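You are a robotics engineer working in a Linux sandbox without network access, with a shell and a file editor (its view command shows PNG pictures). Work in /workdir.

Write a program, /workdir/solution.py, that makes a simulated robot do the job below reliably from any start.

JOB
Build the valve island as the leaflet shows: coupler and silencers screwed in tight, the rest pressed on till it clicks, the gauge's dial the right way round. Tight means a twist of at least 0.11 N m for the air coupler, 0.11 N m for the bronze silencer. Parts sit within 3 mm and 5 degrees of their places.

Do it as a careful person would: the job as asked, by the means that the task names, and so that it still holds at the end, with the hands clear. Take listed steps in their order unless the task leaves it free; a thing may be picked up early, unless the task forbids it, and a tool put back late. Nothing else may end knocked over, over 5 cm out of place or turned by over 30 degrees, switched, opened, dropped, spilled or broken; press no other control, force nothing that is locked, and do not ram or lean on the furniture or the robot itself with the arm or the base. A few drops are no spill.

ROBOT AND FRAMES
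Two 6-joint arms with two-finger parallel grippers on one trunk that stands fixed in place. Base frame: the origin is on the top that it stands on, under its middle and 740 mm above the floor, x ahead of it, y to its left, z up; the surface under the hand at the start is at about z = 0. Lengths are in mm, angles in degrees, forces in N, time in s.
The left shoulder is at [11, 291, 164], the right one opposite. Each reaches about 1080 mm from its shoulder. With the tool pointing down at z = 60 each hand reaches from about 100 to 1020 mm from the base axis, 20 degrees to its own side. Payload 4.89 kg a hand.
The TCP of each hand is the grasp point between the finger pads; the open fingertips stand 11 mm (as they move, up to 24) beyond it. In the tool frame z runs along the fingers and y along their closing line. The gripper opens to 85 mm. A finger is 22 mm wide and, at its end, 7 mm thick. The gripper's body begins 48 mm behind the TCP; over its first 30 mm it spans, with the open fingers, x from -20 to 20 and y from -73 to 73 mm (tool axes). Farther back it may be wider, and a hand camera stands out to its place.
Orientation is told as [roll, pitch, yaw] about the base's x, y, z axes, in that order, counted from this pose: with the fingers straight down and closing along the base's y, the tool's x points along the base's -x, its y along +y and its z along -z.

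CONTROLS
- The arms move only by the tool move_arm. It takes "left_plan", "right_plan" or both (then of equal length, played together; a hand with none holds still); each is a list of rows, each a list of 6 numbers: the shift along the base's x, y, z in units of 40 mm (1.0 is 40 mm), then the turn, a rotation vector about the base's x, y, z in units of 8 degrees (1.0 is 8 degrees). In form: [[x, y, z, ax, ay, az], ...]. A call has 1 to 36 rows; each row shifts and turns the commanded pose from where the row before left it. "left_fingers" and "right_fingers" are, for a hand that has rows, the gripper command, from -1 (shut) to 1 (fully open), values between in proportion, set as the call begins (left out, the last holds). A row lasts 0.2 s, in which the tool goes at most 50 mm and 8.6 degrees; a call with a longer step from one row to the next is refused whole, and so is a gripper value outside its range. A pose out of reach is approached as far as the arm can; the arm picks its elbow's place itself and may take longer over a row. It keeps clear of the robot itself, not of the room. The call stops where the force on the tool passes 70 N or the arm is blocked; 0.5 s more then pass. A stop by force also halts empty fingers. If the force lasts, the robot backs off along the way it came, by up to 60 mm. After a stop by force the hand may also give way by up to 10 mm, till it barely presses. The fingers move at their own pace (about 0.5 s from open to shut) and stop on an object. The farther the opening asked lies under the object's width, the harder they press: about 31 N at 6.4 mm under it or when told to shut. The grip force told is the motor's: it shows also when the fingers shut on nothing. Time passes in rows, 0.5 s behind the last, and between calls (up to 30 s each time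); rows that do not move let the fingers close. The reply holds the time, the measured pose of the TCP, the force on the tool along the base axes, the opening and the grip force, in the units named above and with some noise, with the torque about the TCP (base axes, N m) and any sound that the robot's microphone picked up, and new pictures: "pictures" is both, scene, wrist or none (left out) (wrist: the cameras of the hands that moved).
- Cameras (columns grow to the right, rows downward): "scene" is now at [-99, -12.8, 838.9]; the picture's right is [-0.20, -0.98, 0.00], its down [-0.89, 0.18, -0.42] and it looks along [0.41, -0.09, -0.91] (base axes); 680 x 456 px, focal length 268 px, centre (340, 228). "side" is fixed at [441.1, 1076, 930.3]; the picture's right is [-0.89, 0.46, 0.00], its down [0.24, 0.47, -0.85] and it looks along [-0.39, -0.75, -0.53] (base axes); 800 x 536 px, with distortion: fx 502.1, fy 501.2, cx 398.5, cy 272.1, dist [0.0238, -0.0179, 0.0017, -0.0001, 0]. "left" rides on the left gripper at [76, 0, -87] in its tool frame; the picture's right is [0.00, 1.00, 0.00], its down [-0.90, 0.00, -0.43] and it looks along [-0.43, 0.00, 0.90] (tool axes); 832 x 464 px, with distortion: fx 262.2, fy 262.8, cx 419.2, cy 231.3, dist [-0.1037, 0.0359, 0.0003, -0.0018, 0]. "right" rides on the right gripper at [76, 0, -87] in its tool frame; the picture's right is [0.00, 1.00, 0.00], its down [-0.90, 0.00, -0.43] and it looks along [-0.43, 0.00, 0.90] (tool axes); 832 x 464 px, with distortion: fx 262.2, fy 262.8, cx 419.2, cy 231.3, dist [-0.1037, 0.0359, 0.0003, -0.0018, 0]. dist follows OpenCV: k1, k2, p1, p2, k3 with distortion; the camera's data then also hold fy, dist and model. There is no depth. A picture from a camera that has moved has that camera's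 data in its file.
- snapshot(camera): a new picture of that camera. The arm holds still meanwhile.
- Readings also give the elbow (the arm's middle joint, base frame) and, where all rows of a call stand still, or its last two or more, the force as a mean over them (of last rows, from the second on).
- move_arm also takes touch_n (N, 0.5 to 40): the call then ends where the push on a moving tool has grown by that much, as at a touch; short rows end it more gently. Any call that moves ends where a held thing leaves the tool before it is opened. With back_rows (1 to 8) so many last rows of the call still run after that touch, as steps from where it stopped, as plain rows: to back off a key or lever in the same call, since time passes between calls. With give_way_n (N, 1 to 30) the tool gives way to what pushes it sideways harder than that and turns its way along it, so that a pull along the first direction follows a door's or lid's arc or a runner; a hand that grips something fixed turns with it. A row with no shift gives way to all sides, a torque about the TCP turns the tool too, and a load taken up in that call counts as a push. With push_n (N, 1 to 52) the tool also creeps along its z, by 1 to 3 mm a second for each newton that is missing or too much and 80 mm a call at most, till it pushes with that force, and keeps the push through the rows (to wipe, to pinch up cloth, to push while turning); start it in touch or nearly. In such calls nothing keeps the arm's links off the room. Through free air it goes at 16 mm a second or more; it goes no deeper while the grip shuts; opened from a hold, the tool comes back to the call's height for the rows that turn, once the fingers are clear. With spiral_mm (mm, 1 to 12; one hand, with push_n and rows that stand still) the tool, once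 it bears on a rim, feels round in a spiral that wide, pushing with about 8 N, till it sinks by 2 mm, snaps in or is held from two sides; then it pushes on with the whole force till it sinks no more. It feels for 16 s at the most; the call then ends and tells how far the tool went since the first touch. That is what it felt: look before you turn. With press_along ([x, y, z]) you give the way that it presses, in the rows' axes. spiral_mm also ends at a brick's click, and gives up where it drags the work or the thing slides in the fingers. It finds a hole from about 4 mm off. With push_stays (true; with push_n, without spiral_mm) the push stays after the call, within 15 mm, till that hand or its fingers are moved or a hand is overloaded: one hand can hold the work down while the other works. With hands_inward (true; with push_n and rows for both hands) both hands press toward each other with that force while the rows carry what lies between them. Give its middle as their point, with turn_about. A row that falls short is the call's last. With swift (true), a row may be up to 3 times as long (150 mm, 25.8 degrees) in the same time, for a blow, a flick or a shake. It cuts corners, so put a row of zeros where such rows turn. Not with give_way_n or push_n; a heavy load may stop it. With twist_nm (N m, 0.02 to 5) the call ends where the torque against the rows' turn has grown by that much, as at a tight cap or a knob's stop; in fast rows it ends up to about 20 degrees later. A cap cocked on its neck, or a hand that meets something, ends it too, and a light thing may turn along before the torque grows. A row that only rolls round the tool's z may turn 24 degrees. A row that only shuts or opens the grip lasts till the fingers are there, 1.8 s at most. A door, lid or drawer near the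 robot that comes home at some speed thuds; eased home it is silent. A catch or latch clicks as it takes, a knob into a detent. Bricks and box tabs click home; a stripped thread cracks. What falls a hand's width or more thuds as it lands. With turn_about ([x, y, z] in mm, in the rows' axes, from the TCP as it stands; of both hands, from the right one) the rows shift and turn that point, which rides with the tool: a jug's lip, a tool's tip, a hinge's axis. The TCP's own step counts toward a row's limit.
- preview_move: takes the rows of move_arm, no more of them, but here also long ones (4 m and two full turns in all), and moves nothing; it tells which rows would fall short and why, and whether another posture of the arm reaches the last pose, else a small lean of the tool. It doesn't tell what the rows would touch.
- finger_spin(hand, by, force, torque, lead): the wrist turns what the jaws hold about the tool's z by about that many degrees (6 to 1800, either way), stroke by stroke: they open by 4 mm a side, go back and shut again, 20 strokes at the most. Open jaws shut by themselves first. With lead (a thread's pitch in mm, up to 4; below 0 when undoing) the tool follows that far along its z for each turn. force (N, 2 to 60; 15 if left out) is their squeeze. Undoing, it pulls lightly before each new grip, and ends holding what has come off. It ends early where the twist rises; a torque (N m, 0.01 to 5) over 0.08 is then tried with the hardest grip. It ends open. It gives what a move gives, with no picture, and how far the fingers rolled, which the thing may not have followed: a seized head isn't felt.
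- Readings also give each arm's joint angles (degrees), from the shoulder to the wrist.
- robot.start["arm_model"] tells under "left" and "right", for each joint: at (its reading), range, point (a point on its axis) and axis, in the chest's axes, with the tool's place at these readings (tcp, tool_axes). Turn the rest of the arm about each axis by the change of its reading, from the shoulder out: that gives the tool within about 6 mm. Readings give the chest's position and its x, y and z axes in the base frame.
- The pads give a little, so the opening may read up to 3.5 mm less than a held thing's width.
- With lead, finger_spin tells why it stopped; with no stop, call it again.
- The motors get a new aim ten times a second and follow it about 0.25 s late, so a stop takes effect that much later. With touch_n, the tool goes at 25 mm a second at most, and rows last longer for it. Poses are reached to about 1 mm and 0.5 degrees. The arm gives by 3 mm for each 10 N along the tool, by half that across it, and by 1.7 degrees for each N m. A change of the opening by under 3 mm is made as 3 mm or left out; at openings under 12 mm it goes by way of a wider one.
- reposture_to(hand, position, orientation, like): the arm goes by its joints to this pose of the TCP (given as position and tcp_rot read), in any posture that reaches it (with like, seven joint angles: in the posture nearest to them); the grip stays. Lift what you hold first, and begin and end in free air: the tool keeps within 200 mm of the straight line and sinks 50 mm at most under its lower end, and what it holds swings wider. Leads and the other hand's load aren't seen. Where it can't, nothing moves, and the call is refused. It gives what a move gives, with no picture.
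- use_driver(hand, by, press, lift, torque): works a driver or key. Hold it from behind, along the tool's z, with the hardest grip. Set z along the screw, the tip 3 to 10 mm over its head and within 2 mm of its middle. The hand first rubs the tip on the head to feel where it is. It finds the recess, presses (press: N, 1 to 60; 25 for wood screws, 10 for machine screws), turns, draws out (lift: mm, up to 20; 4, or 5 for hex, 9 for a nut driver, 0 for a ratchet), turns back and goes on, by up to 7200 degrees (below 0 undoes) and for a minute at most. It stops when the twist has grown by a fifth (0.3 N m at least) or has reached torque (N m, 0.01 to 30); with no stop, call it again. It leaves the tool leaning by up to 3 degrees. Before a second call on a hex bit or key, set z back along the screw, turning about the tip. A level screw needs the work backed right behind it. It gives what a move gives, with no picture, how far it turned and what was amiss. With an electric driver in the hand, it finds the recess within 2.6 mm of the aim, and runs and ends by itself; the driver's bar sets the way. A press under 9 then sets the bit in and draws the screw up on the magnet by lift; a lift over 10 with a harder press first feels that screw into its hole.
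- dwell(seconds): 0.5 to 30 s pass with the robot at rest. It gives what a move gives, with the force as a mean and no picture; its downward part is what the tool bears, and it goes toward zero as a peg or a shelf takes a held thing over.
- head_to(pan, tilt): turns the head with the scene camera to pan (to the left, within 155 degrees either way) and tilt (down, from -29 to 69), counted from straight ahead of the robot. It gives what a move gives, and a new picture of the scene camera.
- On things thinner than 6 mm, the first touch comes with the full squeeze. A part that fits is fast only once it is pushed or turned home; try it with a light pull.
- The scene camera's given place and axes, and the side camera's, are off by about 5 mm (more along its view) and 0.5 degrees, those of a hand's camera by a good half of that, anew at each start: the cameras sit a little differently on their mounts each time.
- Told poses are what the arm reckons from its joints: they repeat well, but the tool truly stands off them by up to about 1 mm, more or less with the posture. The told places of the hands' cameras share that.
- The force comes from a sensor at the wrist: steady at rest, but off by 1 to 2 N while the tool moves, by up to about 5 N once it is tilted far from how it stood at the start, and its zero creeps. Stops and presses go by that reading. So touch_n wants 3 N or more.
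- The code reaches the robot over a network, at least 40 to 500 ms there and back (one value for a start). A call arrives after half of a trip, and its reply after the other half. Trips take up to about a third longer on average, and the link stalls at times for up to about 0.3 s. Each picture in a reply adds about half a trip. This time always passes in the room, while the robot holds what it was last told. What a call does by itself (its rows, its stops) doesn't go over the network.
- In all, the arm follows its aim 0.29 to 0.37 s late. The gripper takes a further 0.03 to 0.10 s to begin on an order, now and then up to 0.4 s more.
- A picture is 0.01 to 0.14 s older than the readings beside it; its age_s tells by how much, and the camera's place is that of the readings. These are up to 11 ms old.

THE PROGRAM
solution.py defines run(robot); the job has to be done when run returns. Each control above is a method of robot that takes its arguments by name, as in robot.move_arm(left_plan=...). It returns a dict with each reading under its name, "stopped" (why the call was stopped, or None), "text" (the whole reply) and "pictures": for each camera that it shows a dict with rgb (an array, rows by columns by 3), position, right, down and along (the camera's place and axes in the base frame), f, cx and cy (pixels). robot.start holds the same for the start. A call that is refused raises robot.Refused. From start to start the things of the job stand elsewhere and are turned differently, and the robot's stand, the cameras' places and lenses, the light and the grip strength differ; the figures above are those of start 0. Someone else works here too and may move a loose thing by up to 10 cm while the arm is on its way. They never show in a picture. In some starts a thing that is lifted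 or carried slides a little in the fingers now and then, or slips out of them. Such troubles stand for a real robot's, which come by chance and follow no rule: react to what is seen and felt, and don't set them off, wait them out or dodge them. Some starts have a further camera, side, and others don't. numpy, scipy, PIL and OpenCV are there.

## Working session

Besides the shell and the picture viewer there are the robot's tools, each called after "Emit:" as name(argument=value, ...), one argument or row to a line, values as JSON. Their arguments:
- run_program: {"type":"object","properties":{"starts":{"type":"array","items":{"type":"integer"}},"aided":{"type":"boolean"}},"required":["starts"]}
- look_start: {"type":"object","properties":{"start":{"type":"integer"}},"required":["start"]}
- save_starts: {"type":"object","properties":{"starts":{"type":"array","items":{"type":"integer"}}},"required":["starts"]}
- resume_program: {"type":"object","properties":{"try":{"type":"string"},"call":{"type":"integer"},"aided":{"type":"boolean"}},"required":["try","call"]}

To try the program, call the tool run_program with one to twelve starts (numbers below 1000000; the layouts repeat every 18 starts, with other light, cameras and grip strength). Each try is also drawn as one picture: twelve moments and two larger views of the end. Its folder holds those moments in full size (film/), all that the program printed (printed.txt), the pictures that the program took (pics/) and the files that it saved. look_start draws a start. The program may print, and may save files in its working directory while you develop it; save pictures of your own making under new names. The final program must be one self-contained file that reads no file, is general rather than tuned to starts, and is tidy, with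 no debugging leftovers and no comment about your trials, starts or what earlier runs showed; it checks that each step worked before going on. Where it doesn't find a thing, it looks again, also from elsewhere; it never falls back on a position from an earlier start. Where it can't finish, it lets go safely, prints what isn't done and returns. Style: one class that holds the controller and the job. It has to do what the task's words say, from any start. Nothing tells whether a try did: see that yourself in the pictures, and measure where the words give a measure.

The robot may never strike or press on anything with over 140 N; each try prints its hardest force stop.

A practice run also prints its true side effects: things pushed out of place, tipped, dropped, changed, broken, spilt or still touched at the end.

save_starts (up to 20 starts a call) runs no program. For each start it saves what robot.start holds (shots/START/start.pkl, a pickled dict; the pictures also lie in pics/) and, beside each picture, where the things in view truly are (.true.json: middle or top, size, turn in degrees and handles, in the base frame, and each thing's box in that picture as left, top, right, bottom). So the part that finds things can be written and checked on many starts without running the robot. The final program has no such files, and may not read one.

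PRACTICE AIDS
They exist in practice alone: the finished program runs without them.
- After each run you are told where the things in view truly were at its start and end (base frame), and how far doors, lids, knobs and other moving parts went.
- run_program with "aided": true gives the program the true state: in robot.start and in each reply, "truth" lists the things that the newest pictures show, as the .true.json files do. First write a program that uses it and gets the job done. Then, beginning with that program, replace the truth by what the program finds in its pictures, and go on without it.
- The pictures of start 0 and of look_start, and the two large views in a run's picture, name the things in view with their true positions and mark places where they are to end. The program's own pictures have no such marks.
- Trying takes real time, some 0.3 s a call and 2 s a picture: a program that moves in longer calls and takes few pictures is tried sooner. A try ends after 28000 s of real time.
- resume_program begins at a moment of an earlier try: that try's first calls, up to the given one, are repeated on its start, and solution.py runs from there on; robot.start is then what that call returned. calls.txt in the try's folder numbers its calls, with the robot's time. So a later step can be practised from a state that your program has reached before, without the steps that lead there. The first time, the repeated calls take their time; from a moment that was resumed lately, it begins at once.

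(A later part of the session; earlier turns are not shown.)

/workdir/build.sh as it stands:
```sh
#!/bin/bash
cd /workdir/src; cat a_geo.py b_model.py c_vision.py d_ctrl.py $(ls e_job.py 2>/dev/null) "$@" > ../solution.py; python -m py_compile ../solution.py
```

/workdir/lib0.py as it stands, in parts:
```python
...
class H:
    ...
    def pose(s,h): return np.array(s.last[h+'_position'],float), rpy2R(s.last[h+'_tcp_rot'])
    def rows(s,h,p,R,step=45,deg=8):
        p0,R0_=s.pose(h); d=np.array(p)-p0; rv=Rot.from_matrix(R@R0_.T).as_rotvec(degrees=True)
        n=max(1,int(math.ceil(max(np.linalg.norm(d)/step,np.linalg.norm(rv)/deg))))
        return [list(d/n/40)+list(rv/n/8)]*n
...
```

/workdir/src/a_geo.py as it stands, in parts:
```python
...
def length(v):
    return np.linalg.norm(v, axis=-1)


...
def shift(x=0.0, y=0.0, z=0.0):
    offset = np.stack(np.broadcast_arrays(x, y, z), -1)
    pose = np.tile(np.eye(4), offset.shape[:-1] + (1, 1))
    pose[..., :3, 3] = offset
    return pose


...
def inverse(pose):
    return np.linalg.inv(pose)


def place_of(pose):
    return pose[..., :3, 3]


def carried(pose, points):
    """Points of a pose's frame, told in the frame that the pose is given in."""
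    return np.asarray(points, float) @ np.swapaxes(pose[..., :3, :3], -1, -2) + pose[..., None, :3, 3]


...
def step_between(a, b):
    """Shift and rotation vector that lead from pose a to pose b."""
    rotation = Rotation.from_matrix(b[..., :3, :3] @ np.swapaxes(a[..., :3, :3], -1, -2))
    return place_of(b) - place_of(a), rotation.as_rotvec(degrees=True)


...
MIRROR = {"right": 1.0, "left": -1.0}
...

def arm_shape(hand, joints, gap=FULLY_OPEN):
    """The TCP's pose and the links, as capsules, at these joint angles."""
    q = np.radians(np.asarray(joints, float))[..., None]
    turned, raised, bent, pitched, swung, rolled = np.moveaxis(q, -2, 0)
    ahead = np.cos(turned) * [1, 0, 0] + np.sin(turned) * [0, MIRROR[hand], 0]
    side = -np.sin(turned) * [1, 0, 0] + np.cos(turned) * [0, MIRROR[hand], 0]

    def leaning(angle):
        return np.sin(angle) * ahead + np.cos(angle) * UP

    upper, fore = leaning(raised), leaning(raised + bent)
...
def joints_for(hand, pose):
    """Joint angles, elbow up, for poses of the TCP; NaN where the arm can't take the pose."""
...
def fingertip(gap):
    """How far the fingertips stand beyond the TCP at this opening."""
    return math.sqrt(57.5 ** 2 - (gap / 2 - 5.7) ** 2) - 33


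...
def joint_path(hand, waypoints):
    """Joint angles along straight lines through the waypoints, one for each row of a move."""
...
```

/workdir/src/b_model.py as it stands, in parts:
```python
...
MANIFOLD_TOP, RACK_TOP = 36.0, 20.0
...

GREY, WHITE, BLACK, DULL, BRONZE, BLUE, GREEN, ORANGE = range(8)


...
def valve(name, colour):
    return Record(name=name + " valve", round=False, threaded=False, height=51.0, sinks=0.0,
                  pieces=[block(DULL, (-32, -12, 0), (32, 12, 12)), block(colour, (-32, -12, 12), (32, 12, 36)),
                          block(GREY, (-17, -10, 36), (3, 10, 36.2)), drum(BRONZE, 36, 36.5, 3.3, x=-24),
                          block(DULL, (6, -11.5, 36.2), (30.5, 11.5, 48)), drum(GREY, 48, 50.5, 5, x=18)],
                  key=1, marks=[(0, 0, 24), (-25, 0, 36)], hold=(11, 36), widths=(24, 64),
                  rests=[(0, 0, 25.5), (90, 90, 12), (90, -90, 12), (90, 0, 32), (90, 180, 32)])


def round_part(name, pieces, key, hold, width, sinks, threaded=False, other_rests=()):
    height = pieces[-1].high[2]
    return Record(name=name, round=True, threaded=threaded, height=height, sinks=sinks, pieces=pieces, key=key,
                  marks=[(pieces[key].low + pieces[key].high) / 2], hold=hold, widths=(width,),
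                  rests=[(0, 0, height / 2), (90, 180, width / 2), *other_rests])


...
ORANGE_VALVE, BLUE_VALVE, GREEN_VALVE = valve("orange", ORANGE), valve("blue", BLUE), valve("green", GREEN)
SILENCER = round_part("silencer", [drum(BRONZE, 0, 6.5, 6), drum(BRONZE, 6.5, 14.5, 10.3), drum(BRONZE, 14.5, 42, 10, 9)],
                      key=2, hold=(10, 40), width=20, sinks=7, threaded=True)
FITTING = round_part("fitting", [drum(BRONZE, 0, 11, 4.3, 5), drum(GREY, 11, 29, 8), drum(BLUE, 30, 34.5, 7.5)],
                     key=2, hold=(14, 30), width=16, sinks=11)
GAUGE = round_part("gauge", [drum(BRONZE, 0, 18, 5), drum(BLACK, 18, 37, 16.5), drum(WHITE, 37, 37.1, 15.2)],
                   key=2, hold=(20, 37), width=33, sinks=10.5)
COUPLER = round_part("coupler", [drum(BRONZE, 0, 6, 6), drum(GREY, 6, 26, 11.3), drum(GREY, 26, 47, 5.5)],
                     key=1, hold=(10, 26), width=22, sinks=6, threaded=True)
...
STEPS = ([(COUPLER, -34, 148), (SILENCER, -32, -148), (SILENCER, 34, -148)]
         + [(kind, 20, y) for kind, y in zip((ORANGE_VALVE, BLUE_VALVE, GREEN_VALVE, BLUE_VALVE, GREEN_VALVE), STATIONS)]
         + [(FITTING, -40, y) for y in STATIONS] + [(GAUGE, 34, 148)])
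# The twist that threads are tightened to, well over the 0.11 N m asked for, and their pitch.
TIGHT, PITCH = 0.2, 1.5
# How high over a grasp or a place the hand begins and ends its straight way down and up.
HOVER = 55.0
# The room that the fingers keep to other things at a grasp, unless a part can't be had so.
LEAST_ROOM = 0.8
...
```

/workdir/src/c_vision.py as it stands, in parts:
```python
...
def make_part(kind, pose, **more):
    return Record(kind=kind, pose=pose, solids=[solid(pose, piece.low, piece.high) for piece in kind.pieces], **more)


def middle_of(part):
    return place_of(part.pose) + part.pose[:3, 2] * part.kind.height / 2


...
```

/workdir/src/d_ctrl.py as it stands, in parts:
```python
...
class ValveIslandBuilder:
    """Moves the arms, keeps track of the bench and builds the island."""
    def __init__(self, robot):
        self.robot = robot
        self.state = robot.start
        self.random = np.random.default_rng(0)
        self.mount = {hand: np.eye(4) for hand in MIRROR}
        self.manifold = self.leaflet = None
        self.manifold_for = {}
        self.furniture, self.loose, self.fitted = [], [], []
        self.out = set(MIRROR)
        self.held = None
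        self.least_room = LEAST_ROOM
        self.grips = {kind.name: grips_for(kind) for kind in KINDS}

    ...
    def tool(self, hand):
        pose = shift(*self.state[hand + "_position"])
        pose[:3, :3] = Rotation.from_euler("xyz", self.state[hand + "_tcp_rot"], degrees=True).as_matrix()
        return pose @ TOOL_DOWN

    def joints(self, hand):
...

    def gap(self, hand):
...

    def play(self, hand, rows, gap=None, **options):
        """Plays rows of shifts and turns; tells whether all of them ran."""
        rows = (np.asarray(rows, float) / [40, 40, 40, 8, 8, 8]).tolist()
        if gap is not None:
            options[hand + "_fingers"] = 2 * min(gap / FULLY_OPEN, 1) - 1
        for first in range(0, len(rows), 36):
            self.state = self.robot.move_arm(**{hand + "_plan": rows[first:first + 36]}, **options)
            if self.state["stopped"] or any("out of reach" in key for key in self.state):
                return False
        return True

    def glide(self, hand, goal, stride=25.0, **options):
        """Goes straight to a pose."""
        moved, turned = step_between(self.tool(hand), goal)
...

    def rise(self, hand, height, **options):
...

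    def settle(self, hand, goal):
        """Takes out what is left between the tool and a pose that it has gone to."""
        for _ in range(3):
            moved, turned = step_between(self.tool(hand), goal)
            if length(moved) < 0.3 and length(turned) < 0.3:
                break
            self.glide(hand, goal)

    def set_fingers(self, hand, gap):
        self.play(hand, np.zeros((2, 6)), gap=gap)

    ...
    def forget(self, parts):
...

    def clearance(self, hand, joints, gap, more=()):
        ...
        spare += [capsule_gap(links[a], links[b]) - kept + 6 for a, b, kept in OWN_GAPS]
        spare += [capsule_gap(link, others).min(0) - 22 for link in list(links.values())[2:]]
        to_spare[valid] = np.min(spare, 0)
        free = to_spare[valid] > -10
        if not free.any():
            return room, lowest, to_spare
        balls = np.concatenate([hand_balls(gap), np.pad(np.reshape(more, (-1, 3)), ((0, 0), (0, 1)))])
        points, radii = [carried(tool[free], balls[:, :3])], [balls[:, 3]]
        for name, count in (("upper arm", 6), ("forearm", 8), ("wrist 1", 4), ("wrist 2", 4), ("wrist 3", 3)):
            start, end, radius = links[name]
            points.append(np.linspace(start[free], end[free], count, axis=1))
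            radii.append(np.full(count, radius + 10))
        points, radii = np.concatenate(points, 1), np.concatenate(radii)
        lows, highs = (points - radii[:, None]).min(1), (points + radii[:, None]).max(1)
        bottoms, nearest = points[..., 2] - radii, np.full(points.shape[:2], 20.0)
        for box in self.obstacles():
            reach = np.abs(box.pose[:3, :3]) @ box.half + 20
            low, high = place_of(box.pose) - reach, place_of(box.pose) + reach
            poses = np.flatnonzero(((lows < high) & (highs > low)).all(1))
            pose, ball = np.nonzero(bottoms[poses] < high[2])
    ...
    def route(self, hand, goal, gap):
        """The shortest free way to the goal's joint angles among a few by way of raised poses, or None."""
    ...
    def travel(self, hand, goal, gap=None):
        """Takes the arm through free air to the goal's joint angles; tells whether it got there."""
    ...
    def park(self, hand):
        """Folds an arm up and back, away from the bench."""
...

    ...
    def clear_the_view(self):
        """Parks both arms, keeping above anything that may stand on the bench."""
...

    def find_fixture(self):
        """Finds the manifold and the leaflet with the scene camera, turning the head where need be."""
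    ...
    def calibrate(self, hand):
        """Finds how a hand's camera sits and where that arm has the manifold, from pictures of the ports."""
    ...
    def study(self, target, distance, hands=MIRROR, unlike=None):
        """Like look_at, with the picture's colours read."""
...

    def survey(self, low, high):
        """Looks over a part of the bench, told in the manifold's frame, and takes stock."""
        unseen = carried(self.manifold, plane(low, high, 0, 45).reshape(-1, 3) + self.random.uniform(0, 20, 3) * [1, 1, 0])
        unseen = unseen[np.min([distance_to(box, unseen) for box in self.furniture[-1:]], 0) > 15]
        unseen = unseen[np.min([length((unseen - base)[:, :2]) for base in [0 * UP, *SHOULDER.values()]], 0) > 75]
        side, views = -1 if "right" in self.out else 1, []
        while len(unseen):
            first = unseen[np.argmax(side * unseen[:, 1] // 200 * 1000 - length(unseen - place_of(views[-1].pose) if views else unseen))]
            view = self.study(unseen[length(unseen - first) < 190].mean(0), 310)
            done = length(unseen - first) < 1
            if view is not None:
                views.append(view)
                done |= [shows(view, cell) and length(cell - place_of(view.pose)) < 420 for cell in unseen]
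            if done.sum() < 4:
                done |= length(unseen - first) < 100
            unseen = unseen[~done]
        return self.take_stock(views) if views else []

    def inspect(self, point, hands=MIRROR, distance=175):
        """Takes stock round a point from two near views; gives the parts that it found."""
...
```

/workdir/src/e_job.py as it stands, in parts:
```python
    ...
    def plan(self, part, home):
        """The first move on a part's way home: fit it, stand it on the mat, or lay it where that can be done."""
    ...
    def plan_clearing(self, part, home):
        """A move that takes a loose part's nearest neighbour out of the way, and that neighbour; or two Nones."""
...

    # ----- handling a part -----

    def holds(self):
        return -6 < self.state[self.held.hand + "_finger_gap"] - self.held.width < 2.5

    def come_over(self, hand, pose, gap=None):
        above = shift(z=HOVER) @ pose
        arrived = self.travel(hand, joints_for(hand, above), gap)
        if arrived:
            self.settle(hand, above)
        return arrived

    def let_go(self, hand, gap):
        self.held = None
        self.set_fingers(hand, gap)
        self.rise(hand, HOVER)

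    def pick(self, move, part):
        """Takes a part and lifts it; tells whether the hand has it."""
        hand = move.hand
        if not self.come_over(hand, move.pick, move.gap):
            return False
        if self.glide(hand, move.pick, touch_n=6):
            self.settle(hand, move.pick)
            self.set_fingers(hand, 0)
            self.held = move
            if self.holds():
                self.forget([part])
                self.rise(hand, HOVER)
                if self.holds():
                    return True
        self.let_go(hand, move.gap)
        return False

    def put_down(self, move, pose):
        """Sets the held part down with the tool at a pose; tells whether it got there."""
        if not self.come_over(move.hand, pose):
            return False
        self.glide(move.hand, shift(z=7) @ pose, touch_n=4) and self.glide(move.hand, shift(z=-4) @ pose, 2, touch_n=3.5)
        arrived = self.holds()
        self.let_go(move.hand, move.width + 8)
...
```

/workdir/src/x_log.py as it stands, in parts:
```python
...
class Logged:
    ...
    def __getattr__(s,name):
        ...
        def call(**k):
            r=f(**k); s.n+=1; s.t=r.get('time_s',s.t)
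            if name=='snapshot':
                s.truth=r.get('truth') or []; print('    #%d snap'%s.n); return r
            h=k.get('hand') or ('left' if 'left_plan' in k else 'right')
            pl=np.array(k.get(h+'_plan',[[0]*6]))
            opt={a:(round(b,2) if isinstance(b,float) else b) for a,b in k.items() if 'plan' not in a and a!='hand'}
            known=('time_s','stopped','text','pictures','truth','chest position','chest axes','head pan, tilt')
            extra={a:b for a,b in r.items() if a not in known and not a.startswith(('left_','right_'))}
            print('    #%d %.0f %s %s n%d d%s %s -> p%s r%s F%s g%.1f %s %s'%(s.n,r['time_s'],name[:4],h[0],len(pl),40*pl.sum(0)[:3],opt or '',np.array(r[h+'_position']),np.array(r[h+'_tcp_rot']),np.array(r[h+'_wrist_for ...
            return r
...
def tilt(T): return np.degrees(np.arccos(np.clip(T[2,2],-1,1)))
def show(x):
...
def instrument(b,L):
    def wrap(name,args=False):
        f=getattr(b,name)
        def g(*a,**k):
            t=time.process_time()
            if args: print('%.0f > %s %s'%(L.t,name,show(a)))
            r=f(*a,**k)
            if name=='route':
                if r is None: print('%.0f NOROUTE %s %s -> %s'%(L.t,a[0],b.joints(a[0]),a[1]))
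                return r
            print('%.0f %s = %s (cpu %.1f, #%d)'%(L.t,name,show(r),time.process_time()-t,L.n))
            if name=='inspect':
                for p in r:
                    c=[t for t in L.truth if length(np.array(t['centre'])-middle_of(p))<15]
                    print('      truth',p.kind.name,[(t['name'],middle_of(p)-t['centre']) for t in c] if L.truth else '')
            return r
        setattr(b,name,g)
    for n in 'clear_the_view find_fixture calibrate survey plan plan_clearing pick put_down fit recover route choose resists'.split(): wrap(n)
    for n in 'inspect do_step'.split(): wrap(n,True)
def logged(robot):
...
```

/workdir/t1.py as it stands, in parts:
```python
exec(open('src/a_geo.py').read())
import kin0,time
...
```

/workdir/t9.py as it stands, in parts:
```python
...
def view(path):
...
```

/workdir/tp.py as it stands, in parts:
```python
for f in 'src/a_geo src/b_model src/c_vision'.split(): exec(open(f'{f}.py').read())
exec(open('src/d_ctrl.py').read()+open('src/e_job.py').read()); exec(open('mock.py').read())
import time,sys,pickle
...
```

```bash
cd /workdir; python - <<'E'
p='src/d_ctrl.py'; s=open(p).read()
s=s.replace('''        for name, count in (("upper arm", 6), ("forearm", 8), ("wrist 1", 4), ("wrist 2", 4), ("wrist 3", 3)):
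            start, end, radius = links[name]
            points.append(np.linspace(start[free], end[free], count, axis=1))
''','''        for name, count, first, last in LINK_BALLS:
            start, end, radius = links[name]
            points.append(start[free, None] + (end - start)[free, None] * np.linspace(first, last, count)[:, None])
''')
a=s.index('    def settle'); b=s.index('    def set_fingers')
s=s[:a]+'''    def lower(self, hand, goal, slowly_from):
        """Goes down toward a pose till the tool touches something; tells how far over the pose that is."""
        if self.glide(hand, shift(z=slowly_from) @ goal, touch_n=4):
            self.glide(hand, shift(z=-5) @ goal, 2.5, touch_n=3.5)
        return self.tool(hand)[2, 3] - goal[2, 3]

'''+s[b:]
s=s.replace('''**options)
            if self.state["stopped"] or''','''**options)
            heard = str(self.state.get("heard"))
            self.clicked = (self.clicked or "snap" in heard) and not heard.endswith("pop")
            if self.state["stopped"] or''')
s=s.replace('''        self.held = None
        self.least_room''','''        self.held = None
        self.clicked = False
        self.least_room''')
s=s.replace('''    def survey(self, low, high):''','''    def survey(self, low, high, distance=310):''')
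s=s.replace('''view = self.study(unseen[length(unseen - first) < 190].mean(0), 310)''','''view = self.study(unseen[length(unseen - first) < 0.6 * distance].mean(0), distance)''')
s=s.replace('''place_of(view.pose)) < 420 for''','''place_of(view.pose)) < 1.35 * distance for''')
open(p,'w').write(s)

p='src/a_geo.py'; s=open(p).read()
s=s.replace('''

def arm_shape(''','''# The links as rows of balls: how many, and from where to where along each capsule (its ends are 0 and 1).
LINK_BALLS = (("upper arm", 7, 0, 1.1), ("elbow", 3, 0, 1), ("forearm", 10, 0, 1.09), ("wrist 1", 4, -0.07, 1),
              ("wrist 2", 5, -0.12, 1), ("wrist 3", 4, -0.07, 1))


def arm_shape(''',1)
open(p,'w').write(s)

p='src/b_model.py'; s=open(p).read()
s=s.replace("marks=[(0, 0, 24), (-25, 0, 36)], hold","marks=[(0, 0, 24), (-25, 0, 36)], crown=(-8, 0, 36), hold")
s=s.replace("/ 2], hold=hold,","/ 2], crown=(0, 0, height), hold=hold,")
s=s.replace('''TIGHT, PITCH = 0.2, 1.5
''','''TIGHT, PITCH = 0.2, 1.5
# A thread is home after about three turns: one that stops much sooner is crossed, one that goes on hasn't caught.
LEAST_TURN, MOST_TURN = 800, 1500
''')
open(p,'w').write(s)

p='src/e_job.py'; s=open(p).read()
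s=s[:s.index('    # ----- handling a part')]+'''    # ----- handling a part -----

    def holds(self):
        return self.held is not None and -6 < self.gap(self.held.hand) - self.held.width < 2.5

    def come_over(self, hand, pose, gap=None):
        return self.travel(hand, joints_for(hand, shift(z=HOVER) @ pose), gap)

    def let_go(self, hand, gap):
        self.held = None
        self.set_fingers(hand, gap)
        self.rise(hand, HOVER)

    def pick(self, move):
        """Takes the part under the hand and lifts it; tells whether the hand has it."""
        hand = move.hand
        if self.glide(hand, move.pick, touch_n=6):
            if length(place_of(self.tool(hand) - move.pick)) > 0.8:
                self.glide(hand, move.pick)
            self.set_fingers(hand, 0)
            self.held = move
            if self.holds():
                self.rise(hand, HOVER)
                return self.holds()
        self.let_go(hand, move.gap)
        return False

    def put_down(self, move, pose, highest=9):
        """Sets the held part down with the tool at a pose, unless something is in the way; tells whether it did."""
        if not self.come_over(move.hand, pose):
            return False
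        if self.lower(move.hand, pose, 9) > highest or not self.holds():
            self.glide(move.hand, shift(z=HOVER) @ pose)
            return False
        self.let_go(move.hand, move.width + 8)
        self.loose.append(make_part(move.kind, pose @ inverse(move.grip), likeness=1.0))
        return True

    def feel_home(self, hand, force):
        """Presses the held part down, feeling round for its place; tells whether it has found it."""
        self.play(hand, np.zeros((3, 6)), push_n=force, spiral_mm=4, press_along=[0, 0, -1])
        return "two sides" in (self.state["stopped"] or "") and self.holds()

    def fit(self, move):
        """Puts the held part into its place and fastens it; tells whether it is fast."""
        if not self.come_over(move.hand, move.place):
            return False
        if self.lower(move.hand, move.place, 17) < 17 and self.holds():
            if self.screw_in(move) if move.kind.threaded else self.press_in(move):
                return True
        self.glide(move.hand, shift(z=HOVER) @ move.place)
        return False

    def screw_in(self, move):
        """Screws the held part in till it is tight; if its thread doesn't run true, takes it out again."""
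        hand, turned = move.hand, 0
        if not self.feel_home(hand, 8):
            return False
        for _ in range(12):
            self.state = self.robot.finger_spin(hand=hand, by=MOST_TURN + 60 - turned, lead=PITCH, torque=TIGHT)
            turned += self.state.get("fingers rolled", 0)
            if self.state["stopped"] or turned > MOST_TURN:
                break
        if "torque asked" in (self.state["stopped"] or "") and turned > LEAST_TURN:
            self.let_go(hand, move.width + 10)
            return True
        self.state = self.robot.finger_spin(hand=hand, by=-min(turned + 180, 1800), lead=-PITCH)
        self.set_fingers(hand, 0)
        return False

    def press_in(self, move):
        """Presses the held part on till it clicks, with the shut fingertips if it slides in the grip."""
        hand, self.clicked = move.hand, False
        for force in (38, 46):
            if not self.clicked and self.holds():
                self.feel_home(hand, force)
        if not self.clicked and self.tool(hand)[2, 3] > move.place[2, 3] + 3:
            return False
        self.let_go(hand, move.width + 8)
        crown = carried(move.place @ inverse(move.grip), [move.kind.crown])[0]
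        on_top = shift(*crown - place_of(move.place)) @ move.place @ shift(z=-fingertip(0))
        for force in (40, 50):
            if not self.clicked:
                self.glide(hand, shift(z=15) @ on_top, gap=0)
                if self.lower(hand, on_top, 10) > -4:
                    self.play(hand, np.zeros((5, 6)), push_n=force, press_along=[0, 0, -1])
                self.rise(hand, HOVER)
        return self.clicked

    # ----- the job -----

    def known(self, kind):
        return [part for part in self.loose if part.kind is kind]

    def search(self, kind, count, likely=()):
        """Looks round some likely points, then over ever more of the bench, till so many parts of a kind are known."""
        for point in likely:
            if len(self.known(kind)) < count:
                self.inspect(point * [1, 1, 0], distance=260)
        for region in SEARCHES:
            if len(self.known(kind)) < count:
                self.survey(*region)

    def locate(self, kind, home):
        """Chooses a loose part of a kind and looks at it from near by; gives it, or None if it isn't there."""
        here = place_of(self.tool("left" if "left" in self.out else "right"))
        chosen = min(self.known(kind), key=lambda part: length(middle_of(part) - here) / 500 - part.pose[2, 2] / 2
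                     - 3 * min(part.likeness, 0.55) + self.random.uniform(0, 0.1))
        move = self.plan(chosen, home)
        found = self.inspect(middle_of(chosen), [move.hand] if move else MIRROR)
        found = [part for part in found if part.kind is kind and length(middle_of(part) - middle_of(chosen)) < 45]
        chosen.likeness = min(chosen.likeness, 0.55) - 0.13
        if found or chosen.likeness < 0.2:
            self.forget([chosen])
        return min(found, key=lambda part: length(middle_of(part) - middle_of(chosen)), default=None)

    def recover(self, move):
        """After a move has failed: puts back what is still held, or looks for what got away."""
        count, stop = len(self.known(move.kind)) + 1, place_of(self.tool(move.hand))
        if self.holds() and self.put_down(move, move.pick, HOVER):
            self.inspect(stop * [1, 1, 0], distance=220)
        elif self.holds():
            self.lower(move.hand, shift(z=30 - self.tool(move.hand)[2, 3]) @ self.tool(move.hand), 20)
            self.let_go(move.hand, move.width + 8)
        self.held = None
        self.search(move.kind, count, [(stop + place_of(move.pick)) / 2, stop, place_of(move.pick)])

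    def do_step(self, kind, home):
        """Fits one part, with as many moves and new tries as that takes."""
        self.least_room = LEAST_ROOM
        for _ in range(24):
            self.search(kind, 1)
            if not self.known(kind):
                return False
            part = self.locate(kind, home)
            if part is None:
                continue
            move = self.plan(part, home)
            if move is None:
                move, part = self.plan_clearing(part, home)
            if move is None:
                self.least_room = max(self.least_room - 1, -4)
            elif self.come_over(move.hand, move.pick, move.gap):
                self.forget([part])
                if not (self.pick(move) and (self.fit(move) if move.final else self.put_down(move, move.place))):
                    self.recover(move)
                elif move.final:
                    self.fitted.append(make_part(kind, self.manifold @ home))
                    return True
        return False

    def build(self):
        if self.clear_the_view() and self.find_fixture():
            for hand in ("left", "right"):
                self.calibrate(hand) or self.calibrate(hand)
            self.survey(*SEARCHES[0])
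            for kind, x, y in STEPS:
                if not self.do_step(kind, shift(x, y, MANIFOLD_TOP - kind.sinks)):
                    break
        for hand in MIRROR:
            self.park(hand)
        if len(self.fitted) < len(STEPS):
            print("Not fitted:", ", ".join(kind.name for kind, _, _ in STEPS[len(self.fitted):]))


def run(robot):
    ValveIslandBuilder(robot).build()
'''
open(p,'w').write(s)
p='src/b_model.py'; s=open(p).read()
s=s.replace('''
GREY, WHITE,''','''# Searches of the bench, ever wider and nearer: two corners and the camera's distance.
SEARCHES = (((-300, -490), (300, 490), 310), ((-345, -525), (390, 580), 290), ((-345, -525), (390, 580), 210))

GREY, WHITE,''',1)
open(p,'w').write(s)

s=open('src/x_log.py').read()
s=s.replace("s.truth=r.get('truth') or []; print('    #%d snap'%s.n); return r","s.truth=r.get('truth') or []; s.last=r['pictures'][k['camera']]; return r")
s=s.replace("""extra={a:b for a,b in r.items() if a not in known and not a.startswith(('left_','right_'))}""","""extra={a[:60]:b for a,b in r.items() if a not in known and not a.startswith(('left_','right_','stopped in')) and 'joints allow' not in a and 'hardest' not in a}
            stopped=(r['stopped'] or '').split('; the commanded')[0].replace('the force on the tool changed by as much as was asked','TOUCH').replace('it sank and bears again, or is held from two sides','SANK').replace('stopped in ','')
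            opt.pop('press_along',0)""")
s=s.replace("round(b,2) if","round(float(b),2) if").replace("r['stopped'] or '',extra","stopped,extra")
s=s.replace("""    for n in 'clear_the_view""","""    study,stock=b.study,b.take_stock
    def study2(*a,**k):
        v=study(*a,**k)
        if v is not None:
            p=L.last; v.raw=dict(pic={k:p[k] for k in p if k!='rgb'},png=cv2.imencode('.png',p['rgb'][:290])[1],pose=v.pose,hand=v.hand,joints={h:b.joints(h) for h in MIRROR},truth=L.truth,n=L.n)
        return v
    def stock2(views,*a):
        os.makedirs('views',exist_ok=True)
        before=[(p.kind.name,p.pose) for p in b.loose]; r=stock(views,*a)
        pickle.dump(dict(views=[v.raw for v in views],man=b.manifold_for,leaflet=b.leaflet,fitted=[(p.kind.name,p.pose) for p in b.fitted],before=before,found=[(p.kind.name,p.pose,p.likeness) for p in r],close=bool(a)),open('views_%04d.pkl'%L.n,'wb'))
        return r
    b.study,b.take_stock=study2,stock2
    for n in 'clear_the_view""").replace("        os.makedirs('views',exist_ok=True)\n","").replace("route choose resists","route")
open('src/x_log.py','w').write(s)
E
cat > src/x_drop.py <<'E'

def run(robot):
    b,L=logged(robot)
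    b.clear_the_view(); b.find_fixture()
    for hand in ('left','right'): b.calibrate(hand)
    b.survey(*SEARCHES[0])
    rng=np.random.default_rng(int(abs(robot.start['left_position'][0])*10))
    names={'gauge':'gauge','silencer':'silencer','coupler':'coupler','fitting':'fitting','orange valve':'orange'}
    for kind,times in ((GAUGE,3),(FITTING,3),(ORANGE_VALVE,3),(SILENCER,2),(COUPLER,2)):
        x,y=[s[1:] for s in STEPS if s[0] is kind][0]; home=shift(x,y,36-kind.sinks)
        for k in range(times):
            if not b.known(kind): break
            part=b.locate(kind,home)
            move=part and b.plan(part,home)
            if not move or not b.come_over(move.hand,move.pick,move.gap): continue
            b.forget([part])
            if not b.pick(move): b.recover(move); continue
            if not move.final and k==0 and kind.round:
                b.put_down(move,move.place) or b.recover(move); continue
            h=move.hand; way=b.route(h,joints_for(h,shift(z=HOVER)@move.place),move.width)
            if way is None: b.recover(move); continue
            poses,_=arm_shape(h,joint_path(h,way)); rows=np.concatenate(step_between(poses[:-1],poses[1:]),-1)
            n=int(rng.integers(0,len(rows)))
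            if n: b.play(h,rows[:n])
            at=b.tool(h)@inverse(move.grip); b.held=None
            b.play(h,rows[n:n+3],gap=85); b.rise(h,40)
            old=[middle_of(p) for p in b.known(kind)]
            b.study(place_of(at)*[1,1,0],330)
            c=[t for t in L.truth if names[kind.name] in t['name'] and all(length(np.array(t['centre'])-o)>15 for o in old)]
            c=min(c,key=lambda t:length(np.array(t['centre'])-place_of(at)),default=None)
            print('DROP',kind.name,at[:3,3],'tilt %.0f'%tilt(at),'->',c and (c['centre'],c.get('size')),'#%d'%L.n)
            if c:
                r=b.inspect(np.array(c['centre'],float)); print('DROPSEEN',show([p for p in r if length(middle_of(p)-c['centre'])<25]),'#%d'%L.n)
E
./build.sh x_log.py x_drop.py; rm -rf runs/012*/pics
```

```text
(no output)
```

Emit:
run_program(
  starts=[0,2,3,4,5,6,8,9,10,13],
  aided=true,
)

```text
start 0: the program ran to its end; ended at 661 s after 264 calls; force stops 0; side effects: none; picture: runs/015_start0/film.png
truly, at the start (base frame, mm): air coupler middle [323.0, -284.0, 11.0], turned -114.0 degrees; bronze silencer middle [362.0, -370.0, 34.0], turned 90.0 degrees; bronze silencer middle [416.0, -442.0, 10.0], turned -100.0 degrees; orange solenoid valve middle [469.0, 284.0, 12.0], turned 149.0 degrees; blue solenoid valve middle [173.0, 204.0, 12.0], turned -28.0 degrees; green solenoid valve middle [198.0, 305.0, 12.0], turned -121.0 degrees; blue solenoid valve middle [297.0, 220.0, 12.0], turned 127.0 degrees; green solenoid valve middle [436.0, 116.0, 12.0], turned 88.0 degrees; push-in fitting middle [452.0, -46.0, 8.0], turned -101.0 degrees; push-in fitting middle [424.0, -262.0, 8.0], turned -7.0 degrees; push-in fitting middle [480.0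, -349.0, 8.0], turned -180.0 degrees; push-in fitting middle [160.0, -204.0, 8.0], turned -142.0 degrees; push-in fitting middle [349.0, -506.0, 8.0], turned 113.0 degrees; pressure gauge middle [300.0, -417.0, 28.0], turned -90.0 degrees; leaflet middle [618.0, -62.0, 133.0], turned -88.0 degrees
truly, at the end (base frame, mm): air coupler middle [168.0, -104.0, 11.0], turned 120.0 degrees; bronze silencer middle [621.0, -298.0, 10.0], turned -27.0 degrees; bronze silencer middle [416.0, -442.0, 10.0], turned -100.0 degrees; orange solenoid valve middle [430.0, 329.0, 12.0], turned 19.0 degrees; blue solenoid valve middle [173.0, 204.0, 12.0], turned -28.0 degrees; green solenoid valve middle [198.0, 305.0, 12.0], turned -121.0 degrees; blue solenoid valve middle [297.0, 220.0, 12.0], turned 127.0 degrees; green solenoid valve middle [436.0, 116.0, 12.0], turned 88.0 degrees; push-in fitting middle [399.0, -249.0, 8.0], turned 41.0 degrees; push-in fitting middle [422.0, -283.0, 8.0], turned -97.0 degrees; push-in fitting middle [480.0, -349.0, 8.0], turned -180.0 degrees; push-in fitting middle [160.0, -204.0, 8.0], turned -142.0 degrees; push-in fitting middle [349.0, -506.0, 8.0], turned 113.0 degrees; pressure gauge middle [491.0, 41.0, 19.0], turned -36.0 degrees

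start 2: the program ran to its end; ended at 418 s after 209 calls; force stops 0; side effects: none; picture: runs/015_start2/film.png
truly, at the start (base frame, mm): air coupler middle [427.0, -223.0, 11.0], turned 17.0 degrees; bronze silencer middle [362.0, -270.0, 34.0], turned 90.0 degrees; bronze silencer middle [323.0, -368.0, 10.0], turned -137.0 degrees; orange solenoid valve middle [379.0, 362.0, 12.0], turned 179.0 degrees; blue solenoid valve middle [134.0, 194.0, 12.0], turned -29.0 degrees; green solenoid valve middle [180.0, 303.0, 12.0], turned 124.0 degrees; blue solenoid valve middle [376.0, 230.0, 12.0], turned 71.0 degrees; green solenoid valve middle [483.0, 320.0, 12.0], turned -109.0 degrees; push-in fitting middle [268.0, -184.0, 10.0], turned -177.0 degrees; push-in fitting middle [204.0, 15.0, 8.0], turned -9.0 degrees; push-in fitting middle [444.0, -57.0, 8.0], turned 86.0 degrees; push-in fitting middle [217.0, 67.0, 8.0], turned -29.0 degrees; push-in fitting middle [436.0, -300.0, 8.0], turned 147.0 degrees; pressure gauge middle [254.0, -423.0, 19.0], turned -49.0 degrees; leaflet middle [610.0, 2.0, 133.0], turned -88.0 degrees
truly, at the end (base frame, mm): air coupler middle [397.0, 44.0, 11.0], turned -143.0 degrees; bronze silencer middle [402.0, -346.0, 10.0], turned 139.0 degrees; bronze silencer middle [323.0, -368.0, 10.0], turned -137.0 degrees; orange solenoid valve middle [338.0, 300.0, 20.0], turned -179.0 degrees; blue solenoid valve middle [134.0, 194.0, 12.0], turned -29.0 degrees; green solenoid valve middle [180.0, 303.0, 12.0], turned 124.0 degrees; blue solenoid valve middle [376.0, 228.0, 12.0], turned 72.0 degrees; green solenoid valve middle [483.0, 320.0, 12.0], turned -109.0 degrees; push-in fitting middle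 [268.0, -184.0, 10.0], turned -177.0 degrees; push-in fitting middle [204.0, 15.0, 8.0], turned -9.0 degrees; push-in fitting middle [441.0, 63.0, 8.0], turned -113.0 degrees; push-in fitting middle [217.0, 67.0, 8.0], turned -29.0 degrees; push-in fitting middle [436.0, -300.0, 8.0], turned 147.0 degrees; pressure gauge middle [395.0, 114.0, 12.0], turned 110.0 degrees; leaflet middle [610.0, 2.0, 133.0], turned -88.0 degrees

start 3: the program ran to its end; ended at 472 s after 238 calls; force stops 0; side effects: none; picture: runs/015_start3/film.png
truly, at the start (base frame, mm): air coupler middle [436.0, -250.0, 11.0], turned 53.0 degrees; bronze silencer middle [440.0, -289.0, 10.0], turned 164.0 degrees; bronze silencer middle [399.0, -376.0, 10.0], turned 33.0 degrees; orange solenoid valve middle [430.0, 314.0, 12.0], turned -115.0 degrees; blue solenoid valve middle [177.0, 243.0, 12.0], turned -64.0 degrees; green solenoid valve middle [239.0, 373.0, 12.0], turned -51.0 degrees; blue solenoid valve middle [431.0, 231.0, 12.0], turned -98.0 degrees; green solenoid valve middle [563.0, 318.0, 12.0], turned -95.0 degrees; push-in fitting middle [166.0, -315.0, 8.0], turned -82.0 degrees; push-in fitting middle [171.0, -3.0, 8.0], turned -106.0 degrees; push-in fitting middle [116.0, -114.0, 8.0], turned 93.0 degrees; push-in fitting middle [418.0, -82.0, 8.0], turned 144.0 degrees; push-in fitting middle [195.0, -48.0, 8.0], turned -8.0 degrees; pressure gauge middle [326.0, -403.0, 19.0], turned -4.0 degrees; leaflet middle [604.0, -33.0, 133.0], turned -96.0 degrees
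truly, at the end (base frame, mm): air coupler middle [396.0, -149.0, 11.0], turned 86.0 degrees; bronze silencer middle [429.0, -339.0, 10.0], turned -127.0 degrees; bronze silencer middle [399.0, -376.0, 10.0], turned 33.0 degrees; orange solenoid valve middle [278.0, 219.0, 20.0], turned -81.0 degrees; blue solenoid valve middle [177.0, 243.0, 12.0], turned -64.0 degrees; green solenoid valve middle [239.0, 373.0, 12.0], turned -51.0 degrees; blue solenoid valve middle [431.0, 230.0, 12.0], turned -112.0 degrees; green solenoid valve middle [563.0, 318.0, 12.0], turned -95.0 degrees; push-in fitting middle [166.0, -315.0, 8.0], turned -82.0 degrees; push-in fitting middle [171.0, -3.0, 8.0], turned -106.0 degrees; push-in fitting middle [116.0, -114.0, 8.0], turned 93.0 degrees; push-in fitting middle [77.0, 48.0, 8.0], turned 135.0 degrees; push-in fitting middle [195.0, -48.0, 8.0], turned -8.0 degrees; pressure gauge middle [420.0, 47.0, 12.0], turned -78.0 degrees; leaflet middle [605.0, -33.0, 133.0], turned -95.0 degrees

start 4: the program ran to its end; ended at 521 s after 249 calls; force stops 0; side effects: none; picture: runs/015_start4/film.png
truly, at the start (base frame, mm): air coupler middle [414.0, -291.0, 11.0], turned 163.0 degrees; bronze silencer middle [423.0, -342.0, 10.0], turned 59.0 degrees; bronze silencer middle [407.0, -418.0, 10.0], turned -177.0 degrees; orange solenoid valve middle [403.0, 350.0, 12.0], turned 141.0 degrees; blue solenoid valve middle [278.0, 189.0, 12.0], turned 149.0 degrees; green solenoid valve middle [178.0, 276.0, 12.0], turned -37.0 degrees; blue solenoid valve middle [448.0, 156.0, 12.0], turned -42.0 degrees; green solenoid valve middle [502.0, 267.0, 12.0], turned -104.0 degrees; push-in fitting middle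 [325.0, -274.0, 10.0], turned -51.0 degrees; push-in fitting middle [453.0, -204.0, 8.0], turned -4.0 degrees; push-in fitting middle [153.0, -56.0, 8.0], turned -62.0 degrees; push-in fitting middle [206.0, -169.0, 8.0], turned -18.0 degrees; pressure gauge middle [462.0, -441.0, 19.0], turned -95.0 degrees; leaflet middle [613.0, -60.0, 133.0], turned -92.0 degrees
truly, at the end (base frame, mm): air coupler middle [309.0, -22.0, 47.0], turned -46.0 degrees; bronze silencer middle [314.0, -247.0, 57.0], turned 64.0 degrees; bronze silencer middle [407.0, -418.0, 10.0], turned -177.0 degrees; orange solenoid valve middle [403.0, 319.0, 12.0], turned 130.0 degrees; blue solenoid valve middle [278.0, 189.0, 12.0], turned 149.0 degrees; green solenoid valve middle [178.0, 276.0, 12.0], turned -37.0 degrees; blue solenoid valve middle [448.0, 156.0, 12.0], turned -42.0 degrees; green solenoid valve middle [502.0, 267.0, 12.0], turned -104.0 degrees; push-in fitting middle [325.0, -274.0, 10.0], turned -51.0 degrees; push-in fitting middle [172.0, -307.0, 8.0], turned -23.0 degrees; push-in fitting middle [432.0, -206.0, 17.0], turned 131.0 degrees; push-in fitting middle [153.0, -56.0, 8.0], turned -62.0 degrees; push-in fitting middle [206.0, -169.0, 8.0], turned -18.0 degrees; pressure gauge middle [448.0, -176.0, 12.0], turned 135.0 degrees; leaflet middle [613.0, -60.0, 133.0], turned -92.0 degrees

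start 5: the program ran to its end; ended at 554 s after 231 calls; force stops 0; side effects: none; picture: runs/015_start5/film.png
truly, at the start (base frame, mm): air coupler middle [326.0, -175.0, 11.0], turned -87.0 degrees; bronze silencer middle [362.0, -270.0, 34.0], turned 90.0 degrees; bronze silencer middle [369.0, -356.0, 10.0], turned -79.0 degrees; orange solenoid valve middle [278.0, 258.0, 12.0], turned -175.0 degrees; blue solenoid valve middle [106.0, 208.0, 12.0], turned 165.0 degrees; green solenoid valve middle [411.0, 436.0, 12.0], turned -53.0 degrees; blue solenoid valve middle [417.0, 211.0, 12.0], turned 0.0 degrees; green solenoid valve middle [458.0, 322.0, 12.0], turned -42.0 degrees; push-in fitting middle [416.0, -261.0, 8.0], turned 76.0 degrees; push-in fitting middle [431.0, -141.0, 8.0], turned -145.0 degrees; push-in fitting middle [161.0, -14.0, 8.0], turned 30.0 degrees; push-in fitting middle [390.0, 117.0, 9.0], turned -3.0 degrees; push-in fitting middle [235.0, 4.0, 11.0], turned -127.0 degrees; pressure gauge middle [268.0, -431.0, 19.0], turned -87.0 degrees; leaflet middle [600.0, 11.0, 133.0], turned -87.0 degrees; burnt punch middle [280.0, 505.0, 35.0], turned 90.0 degrees
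truly, at the end (base frame, mm): air coupler middle [130.0, -124.0, 11.0], turned -87.0 degrees; bronze silencer middle [361.0, -269.0, 34.0], turned 91.0 degrees; bronze silencer middle [340.0, -421.0, 10.0], turned -103.0 degrees; orange solenoid valve middle [200.0, 267.0, 12.0], turned -62.0 degrees; blue solenoid valve middle [106.0, 208.0, 12.0], turned 165.0 degrees; green solenoid valve middle [411.0, 436.0, 12.0], turned -53.0 degrees; blue solenoid valve middle [418.0, 210.0, 12.0], turned -1.0 degrees; green solenoid valve middle [458.0, 322.0, 12.0], turned -42.0 degrees; push-in fitting middle [363.0, 29.0, 53.0], turned -108.0 degrees; push-in fitting middle [431.0, -141.0, 8.0], turned -145.0 degrees; push-in fitting middle [161.0, -14.0, 8.0], turned 30.0 degrees; push-in fitting middle [390.0, 117.0, 9.0], turned -3.0 degrees; push-in fitting middle [235.0, 4.0, 11.0], turned -127.0 degrees; pressure gauge middle [364.0, -297.0, 32.0], turned -88.0 degrees; leaflet middle [600.0, 11.0, 133.0], turned -87.0 degrees

start 6: the program ran to its end; ended at 468 s after 231 calls; force stops 0; side effects: none; picture: runs/015_start6/film.png
truly, at the start (base frame, mm): air coupler middle [369.0, -270.0, 11.0], turned 112.0 degrees; bronze silencer middle [389.0, -339.0, 10.0], turned -121.0 degrees; bronze silencer middle [300.0, -460.0, 10.0], turned -136.0 degrees; orange solenoid valve middle [312.0, 329.0, 12.0], turned -33.0 degrees; blue solenoid valve middle [193.0, 210.0, 12.0], turned 14.0 degrees; green solenoid valve middle [165.0, 312.0, 12.0], turned -140.0 degrees; blue solenoid valve middle [302.0, 176.0, 26.0], turned -72.0 degrees; green solenoid valve middle [392.0, 123.0, 12.0], turned 146.0 degrees; push-in fitting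 middle [491.0, -370.0, 8.0], turned -79.0 degrees; push-in fitting middle [115.0, -36.0, 8.0], turned -59.0 degrees; push-in fitting middle [61.0, -106.0, 8.0], turned 129.0 degrees; push-in fitting middle [392.0, -126.0, 8.0], turned -59.0 degrees; pressure gauge middle [250.0, -367.0, 28.0], turned -90.0 degrees; leaflet middle [573.0, -26.0, 133.0], turned -89.0 degrees
truly, at the end (base frame, mm): air coupler middle [374.0, -281.0, 11.0], turned 135.0 degrees; bronze silencer middle [344.0, -174.0, 13.0], turned 123.0 degrees; bronze silencer middle [300.0, -460.0, 10.0], turned -136.0 degrees; orange solenoid valve middle [266.0, 357.0, 12.0], turned -177.0 degrees; blue solenoid valve middle [193.0, 210.0, 12.0], turned 14.0 degrees; green solenoid valve middle [165.0, 312.0, 12.0], turned -140.0 degrees; blue solenoid valve middle [302.0, 176.0, 26.0], turned -72.0 degrees; green solenoid valve middle [392.0, 123.0, 12.0], turned 146.0 degrees; push-in fitting middle [491.0, -370.0, 8.0], turned -79.0 degrees; push-in fitting middle [115.0, -36.0, 8.0], turned -59.0 degrees; push-in fitting middle [248.0, -487.0, 8.0], turned 93.0 degrees; push-in fitting middle [61.0, -106.0, 8.0], turned 129.0 degrees; push-in fitting middle [426.0, 18.0, 8.0], turned 137.0 degrees; pressure gauge middle [347.0, -236.0, 12.0], turned 25.0 degrees; leaflet middle [573.0, -26.0, 133.0], turned -89.0 degrees

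start 8: the program ran to its end; ended at 507 s after 235 calls; force stops 0; side effects: none; picture: runs/015_start8/film.png
truly, at the start (base frame, mm): air coupler middle [437.0, -233.0, 11.0], turned 3.0 degrees; bronze silencer middle [414.0, -334.0, 10.0], turned -166.0 degrees; bronze silencer middle [428.0, -423.0, 10.0], turned 177.0 degrees; orange solenoid valve middle [427.0, 300.0, 12.0], turned -87.0 degrees; blue solenoid valve middle [99.0, 72.0, 12.0], turned 25.0 degrees; green solenoid valve middle [190.0, 269.0, 12.0], turned 58.0 degrees; blue solenoid valve middle [358.0, 175.0, 12.0], turned -105.0 degrees; green solenoid valve middle [541.0, 197.0, 12.0], turned -58.0 degrees; push-in fitting middle [425.0, -79.0, 8.0], turned -103.0 degrees; push-in fitting middle [64.0, -166.0, 8.0], turned 163.0 degrees; push-in fitting middle [402.0, -379.0, 8.0], turned 150.0 degrees; push-in fitting middle [502.0, -389.0, 8.0], turned -73.0 degrees; push-in fitting middle [441.0, -303.0, 8.0], turned 152.0 degrees; pressure gauge middle [300.0, -417.0, 28.0], turned -90.0 degrees; leaflet middle [582.0, -102.0, 133.0], turned -87.0 degrees; burnt punch middle [280.0, 405.0, 35.0], turned 90.0 degrees
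truly, at the end (base frame, mm): air coupler middle [135.0, -65.0, 11.0], turned -167.0 degrees; bronze silencer middle [539.0, -332.0, 10.0], turned 63.0 degrees; bronze silencer middle [428.0, -423.0, 10.0], turned 177.0 degrees; orange solenoid valve middle [391.0, 127.0, 26.0], turned -35.0 degrees; blue solenoid valve middle [99.0, 72.0, 12.0], turned 25.0 degrees; green solenoid valve middle [190.0, 269.0, 12.0], turned 58.0 degrees; blue solenoid valve middle [358.0, 175.0, 12.0], turned -105.0 degrees; green solenoid valve middle [541.0, 197.0, 12.0], turned -58.0 degrees; push-in fitting middle [170.0, -139.0, 17.0], turned 80.0 degrees; push-in fitting middle [64.0, -166.0, 8.0], turned 163.0 degrees; push-in fitting middle [402.0, -379.0, 8.0], turned 150.0 degrees; push-in fitting middle [475.0, -238.0, 8.0], turned 62.0 degrees; pressure gauge middle [364.0, 24.0, 55.0], turned -86.0 degrees

start 9: the program ran to its end; ended at 354 s after 172 calls; force stops 0; side effects: none; picture: runs/015_start9/film.png
truly, at the start (base frame, mm): air coupler middle [400.0, -115.0, 11.0], turned 39.0 degrees; bronze silencer middle [381.0, -184.0, 10.0], turned -70.0 degrees; bronze silencer middle [399.0, -284.0, 10.0], turned 175.0 degrees; orange solenoid valve middle [397.0, 385.0, 12.0], turned -50.0 degrees; blue solenoid valve middle [170.0, 189.0, 12.0], turned -49.0 degrees; green solenoid valve middle [54.0, 278.0, 12.0], turned -90.0 degrees; blue solenoid valve middle [254.0, 291.0, 26.0], turned -92.0 degrees; green solenoid valve middle [513.0, 249.0, 12.0], turned 6.0 degrees; push-in fitting middle [104.0, -167.0, 8.0], turned -122.0 degrees; push-in fitting middle [187.0, -105.0, 8.0], turned -164.0 degrees; push-in fitting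 middle [191.0, 1.0, 8.0], turned -158.0 degrees; push-in fitting middle [318.0, -403.0, 8.0], turned -28.0 degrees; pressure gauge middle [300.0, -317.0, 28.0], turned -90.0 degrees; leaflet middle [550.0, -62.0, 133.0], turned -88.0 degrees
truly, at the end (base frame, mm): air coupler middle [425.0, 26.0, 11.0], turned 142.0 degrees; bronze silencer middle [555.0, -404.0, 10.0], turned -103.0 degrees; bronze silencer middle [399.0, -284.0, 10.0], turned 175.0 degrees; orange solenoid valve middle [443.0, 416.0, 20.0], turned 115.0 degrees; blue solenoid valve middle [170.0, 189.0, 12.0], turned -49.0 degrees; green solenoid valve middle [54.0, 278.0, 12.0], turned -90.0 degrees; blue solenoid valve middle [254.0, 291.0, 26.0], turned -92.0 degrees; green solenoid valve middle [513.0, 249.0, 12.0], turned 6.0 degrees; push-in fitting middle [104.0, -167.0, 8.0], turned -122.0 degrees; push-in fitting middle [187.0, -105.0, 8.0], turned -164.0 degrees; push-in fitting middle [189.0, 113.0, 8.0], turned 73.0 degrees; push-in fitting middle [132.0, -316.0, 8.0], turned 43.0 degrees; pressure gauge middle [300.0, -317.0, 28.0], turned -90.0 degrees; leaflet middle [550.0, -62.0, 133.0], turned -88.0 degrees

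start 10: the program ran to its end; ended at 473 s after 234 calls; force stops 0; side effects: none; picture: runs/015_start10/film.png
truly, at the start (base frame, mm): air coupler middle [464.0, -232.0, 11.0], turned -77.0 degrees; bronze silencer middle [425.0, -365.0, 10.0], turned -70.0 degrees; bronze silencer middle [420.0, -493.0, 10.0], turned 2.0 degrees; orange solenoid valve middle [381.0, 291.0, 12.0], turned -38.0 degrees; blue solenoid valve middle [176.0, -73.0, 12.0], turned -155.0 degrees; green solenoid valve middle [137.0, 114.0, 12.0], turned -104.0 degrees; blue solenoid valve middle [458.0, 108.0, 26.0], turned -74.0 degrees; green solenoid valve middle [333.0, 175.0, 12.0], turned 64.0 degrees; push-in fitting middle [427.0, -206.0, 8.0], turned 179.0 degrees; push-in fitting middle [139.0, -180.0, 8.0], turned -36.0 degrees; push-in fitting middle [444.0, -81.0, 8.0], turned -150.0 degrees; push-in fitting middle [236.0, -212.0, 11.0], turned 154.0 degrees; pressure gauge middle [334.0, -445.0, 19.0], turned 87.0 degrees; leaflet middle [620.0, -62.0, 133.0], turned -92.0 degrees; burnt punch middle [280.0, 405.0, 35.0], turned 90.0 degrees
truly, at the end (base frame, mm): air coupler middle [463.0, -231.0, 11.0], turned -76.0 degrees; bronze silencer middle [271.0, -287.0, 10.0], turned 84.0 degrees; bronze silencer middle [420.0, -493.0, 10.0], turned 2.0 degrees; orange solenoid valve middle [252.0, 164.0, 12.0], turned -115.0 degrees; blue solenoid valve middle [176.0, -73.0, 12.0], turned -155.0 degrees; green solenoid valve middle [137.0, 114.0, 12.0], turned -104.0 degrees; blue solenoid valve middle [459.0, 108.0, 26.0], turned -74.0 degrees; green solenoid valve middle [333.0, 175.0, 12.0], turned 64.0 degrees; push-in fitting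 middle [427.0, -206.0, 8.0], turned 179.0 degrees; push-in fitting middle [139.0, -180.0, 8.0], turned -36.0 degrees; push-in fitting middle [101.0, -260.0, 8.0], turned 96.0 degrees; push-in fitting middle [445.0, -7.0, 8.0], turned 157.0 degrees; push-in fitting middle [236.0, -212.0, 11.0], turned 154.0 degrees; pressure gauge middle [449.0, -127.0, 17.0], turned -112.0 degrees; leaflet middle [620.0, -62.0, 133.0], turned -92.0 degrees

start 13: the program ran to its end; ended at 497 s after 249 calls; force stops 0; side effects: none; picture: runs/015_start13/film.png
truly, at the start (base frame, mm): air coupler middle [353.0, -180.0, 14.0], turned -122.0 degrees; bronze silencer middle [397.0, -192.0, 10.0], turned -136.0 degrees; bronze silencer middle [362.0, -317.0, 34.0], turned 90.0 degrees; orange solenoid valve middle [387.0, 443.0, 12.0], turned 60.0 degrees; blue solenoid valve middle [174.0, 144.0, 12.0], turned 69.0 degrees; green solenoid valve middle [133.0, 234.0, 12.0], turned -102.0 degrees; blue solenoid valve middle [260.0, 303.0, 26.0], turned -89.0 degrees; green solenoid valve middle [432.0, 249.0, 12.0], turned -116.0 degrees; push-in fitting middle [172.0, -113.0, 8.0], turned 143.0 degrees; push-in fitting middle [271.0, -387.0, 8.0], turned -8.0 degrees; push-in fitting middle [217.0, -80.0, 8.0], turned -171.0 degrees; push-in fitting middle [130.0, -196.0, 8.0], turned 38.0 degrees; push-in fitting middle [189.0, -174.0, 8.0], turned -6.0 degrees; pressure gauge middle [300.0, -317.0, 28.0], turned -90.0 degrees; leaflet middle [587.0, 12.0, 133.0], turned -91.0 degrees
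truly, at the end (base frame, mm): air coupler middle [353.0, -180.0, 14.0], turned -122.0 degrees; bronze silencer middle [397.0, -192.0, 10.0], turned -136.0 degrees; bronze silencer middle [229.0, -37.0, 10.0], turned 12.0 degrees; orange solenoid valve middle [358.0, 401.0, 12.0], turned 32.0 degrees; blue solenoid valve middle [174.0, 144.0, 12.0], turned 69.0 degrees; green solenoid valve middle [133.0, 234.0, 12.0], turned -102.0 degrees; blue solenoid valve middle [260.0, 303.0, 26.0], turned -89.0 degrees; green solenoid valve middle [432.0, 249.0, 12.0], turned -116.0 degrees; push-in fitting middle [172.0, -113.0, 8.0], turned 143.0 degrees; push-in fitting middle [271.0, -387.0, 8.0], turned -8.0 degrees; push-in fitting middle [209.0, 78.0, 8.0], turned -19.0 degrees; push-in fitting middle [130.0, -196.0, 8.0], turned 38.0 degrees; push-in fitting middle [189.0, -174.0, 8.0], turned -6.0 degrees; pressure gauge middle [403.0, 12.0, 19.0], turned -117.0 degrees; leaflet middle [587.0, 12.0, 133.0], turned -91.0 degrees
```

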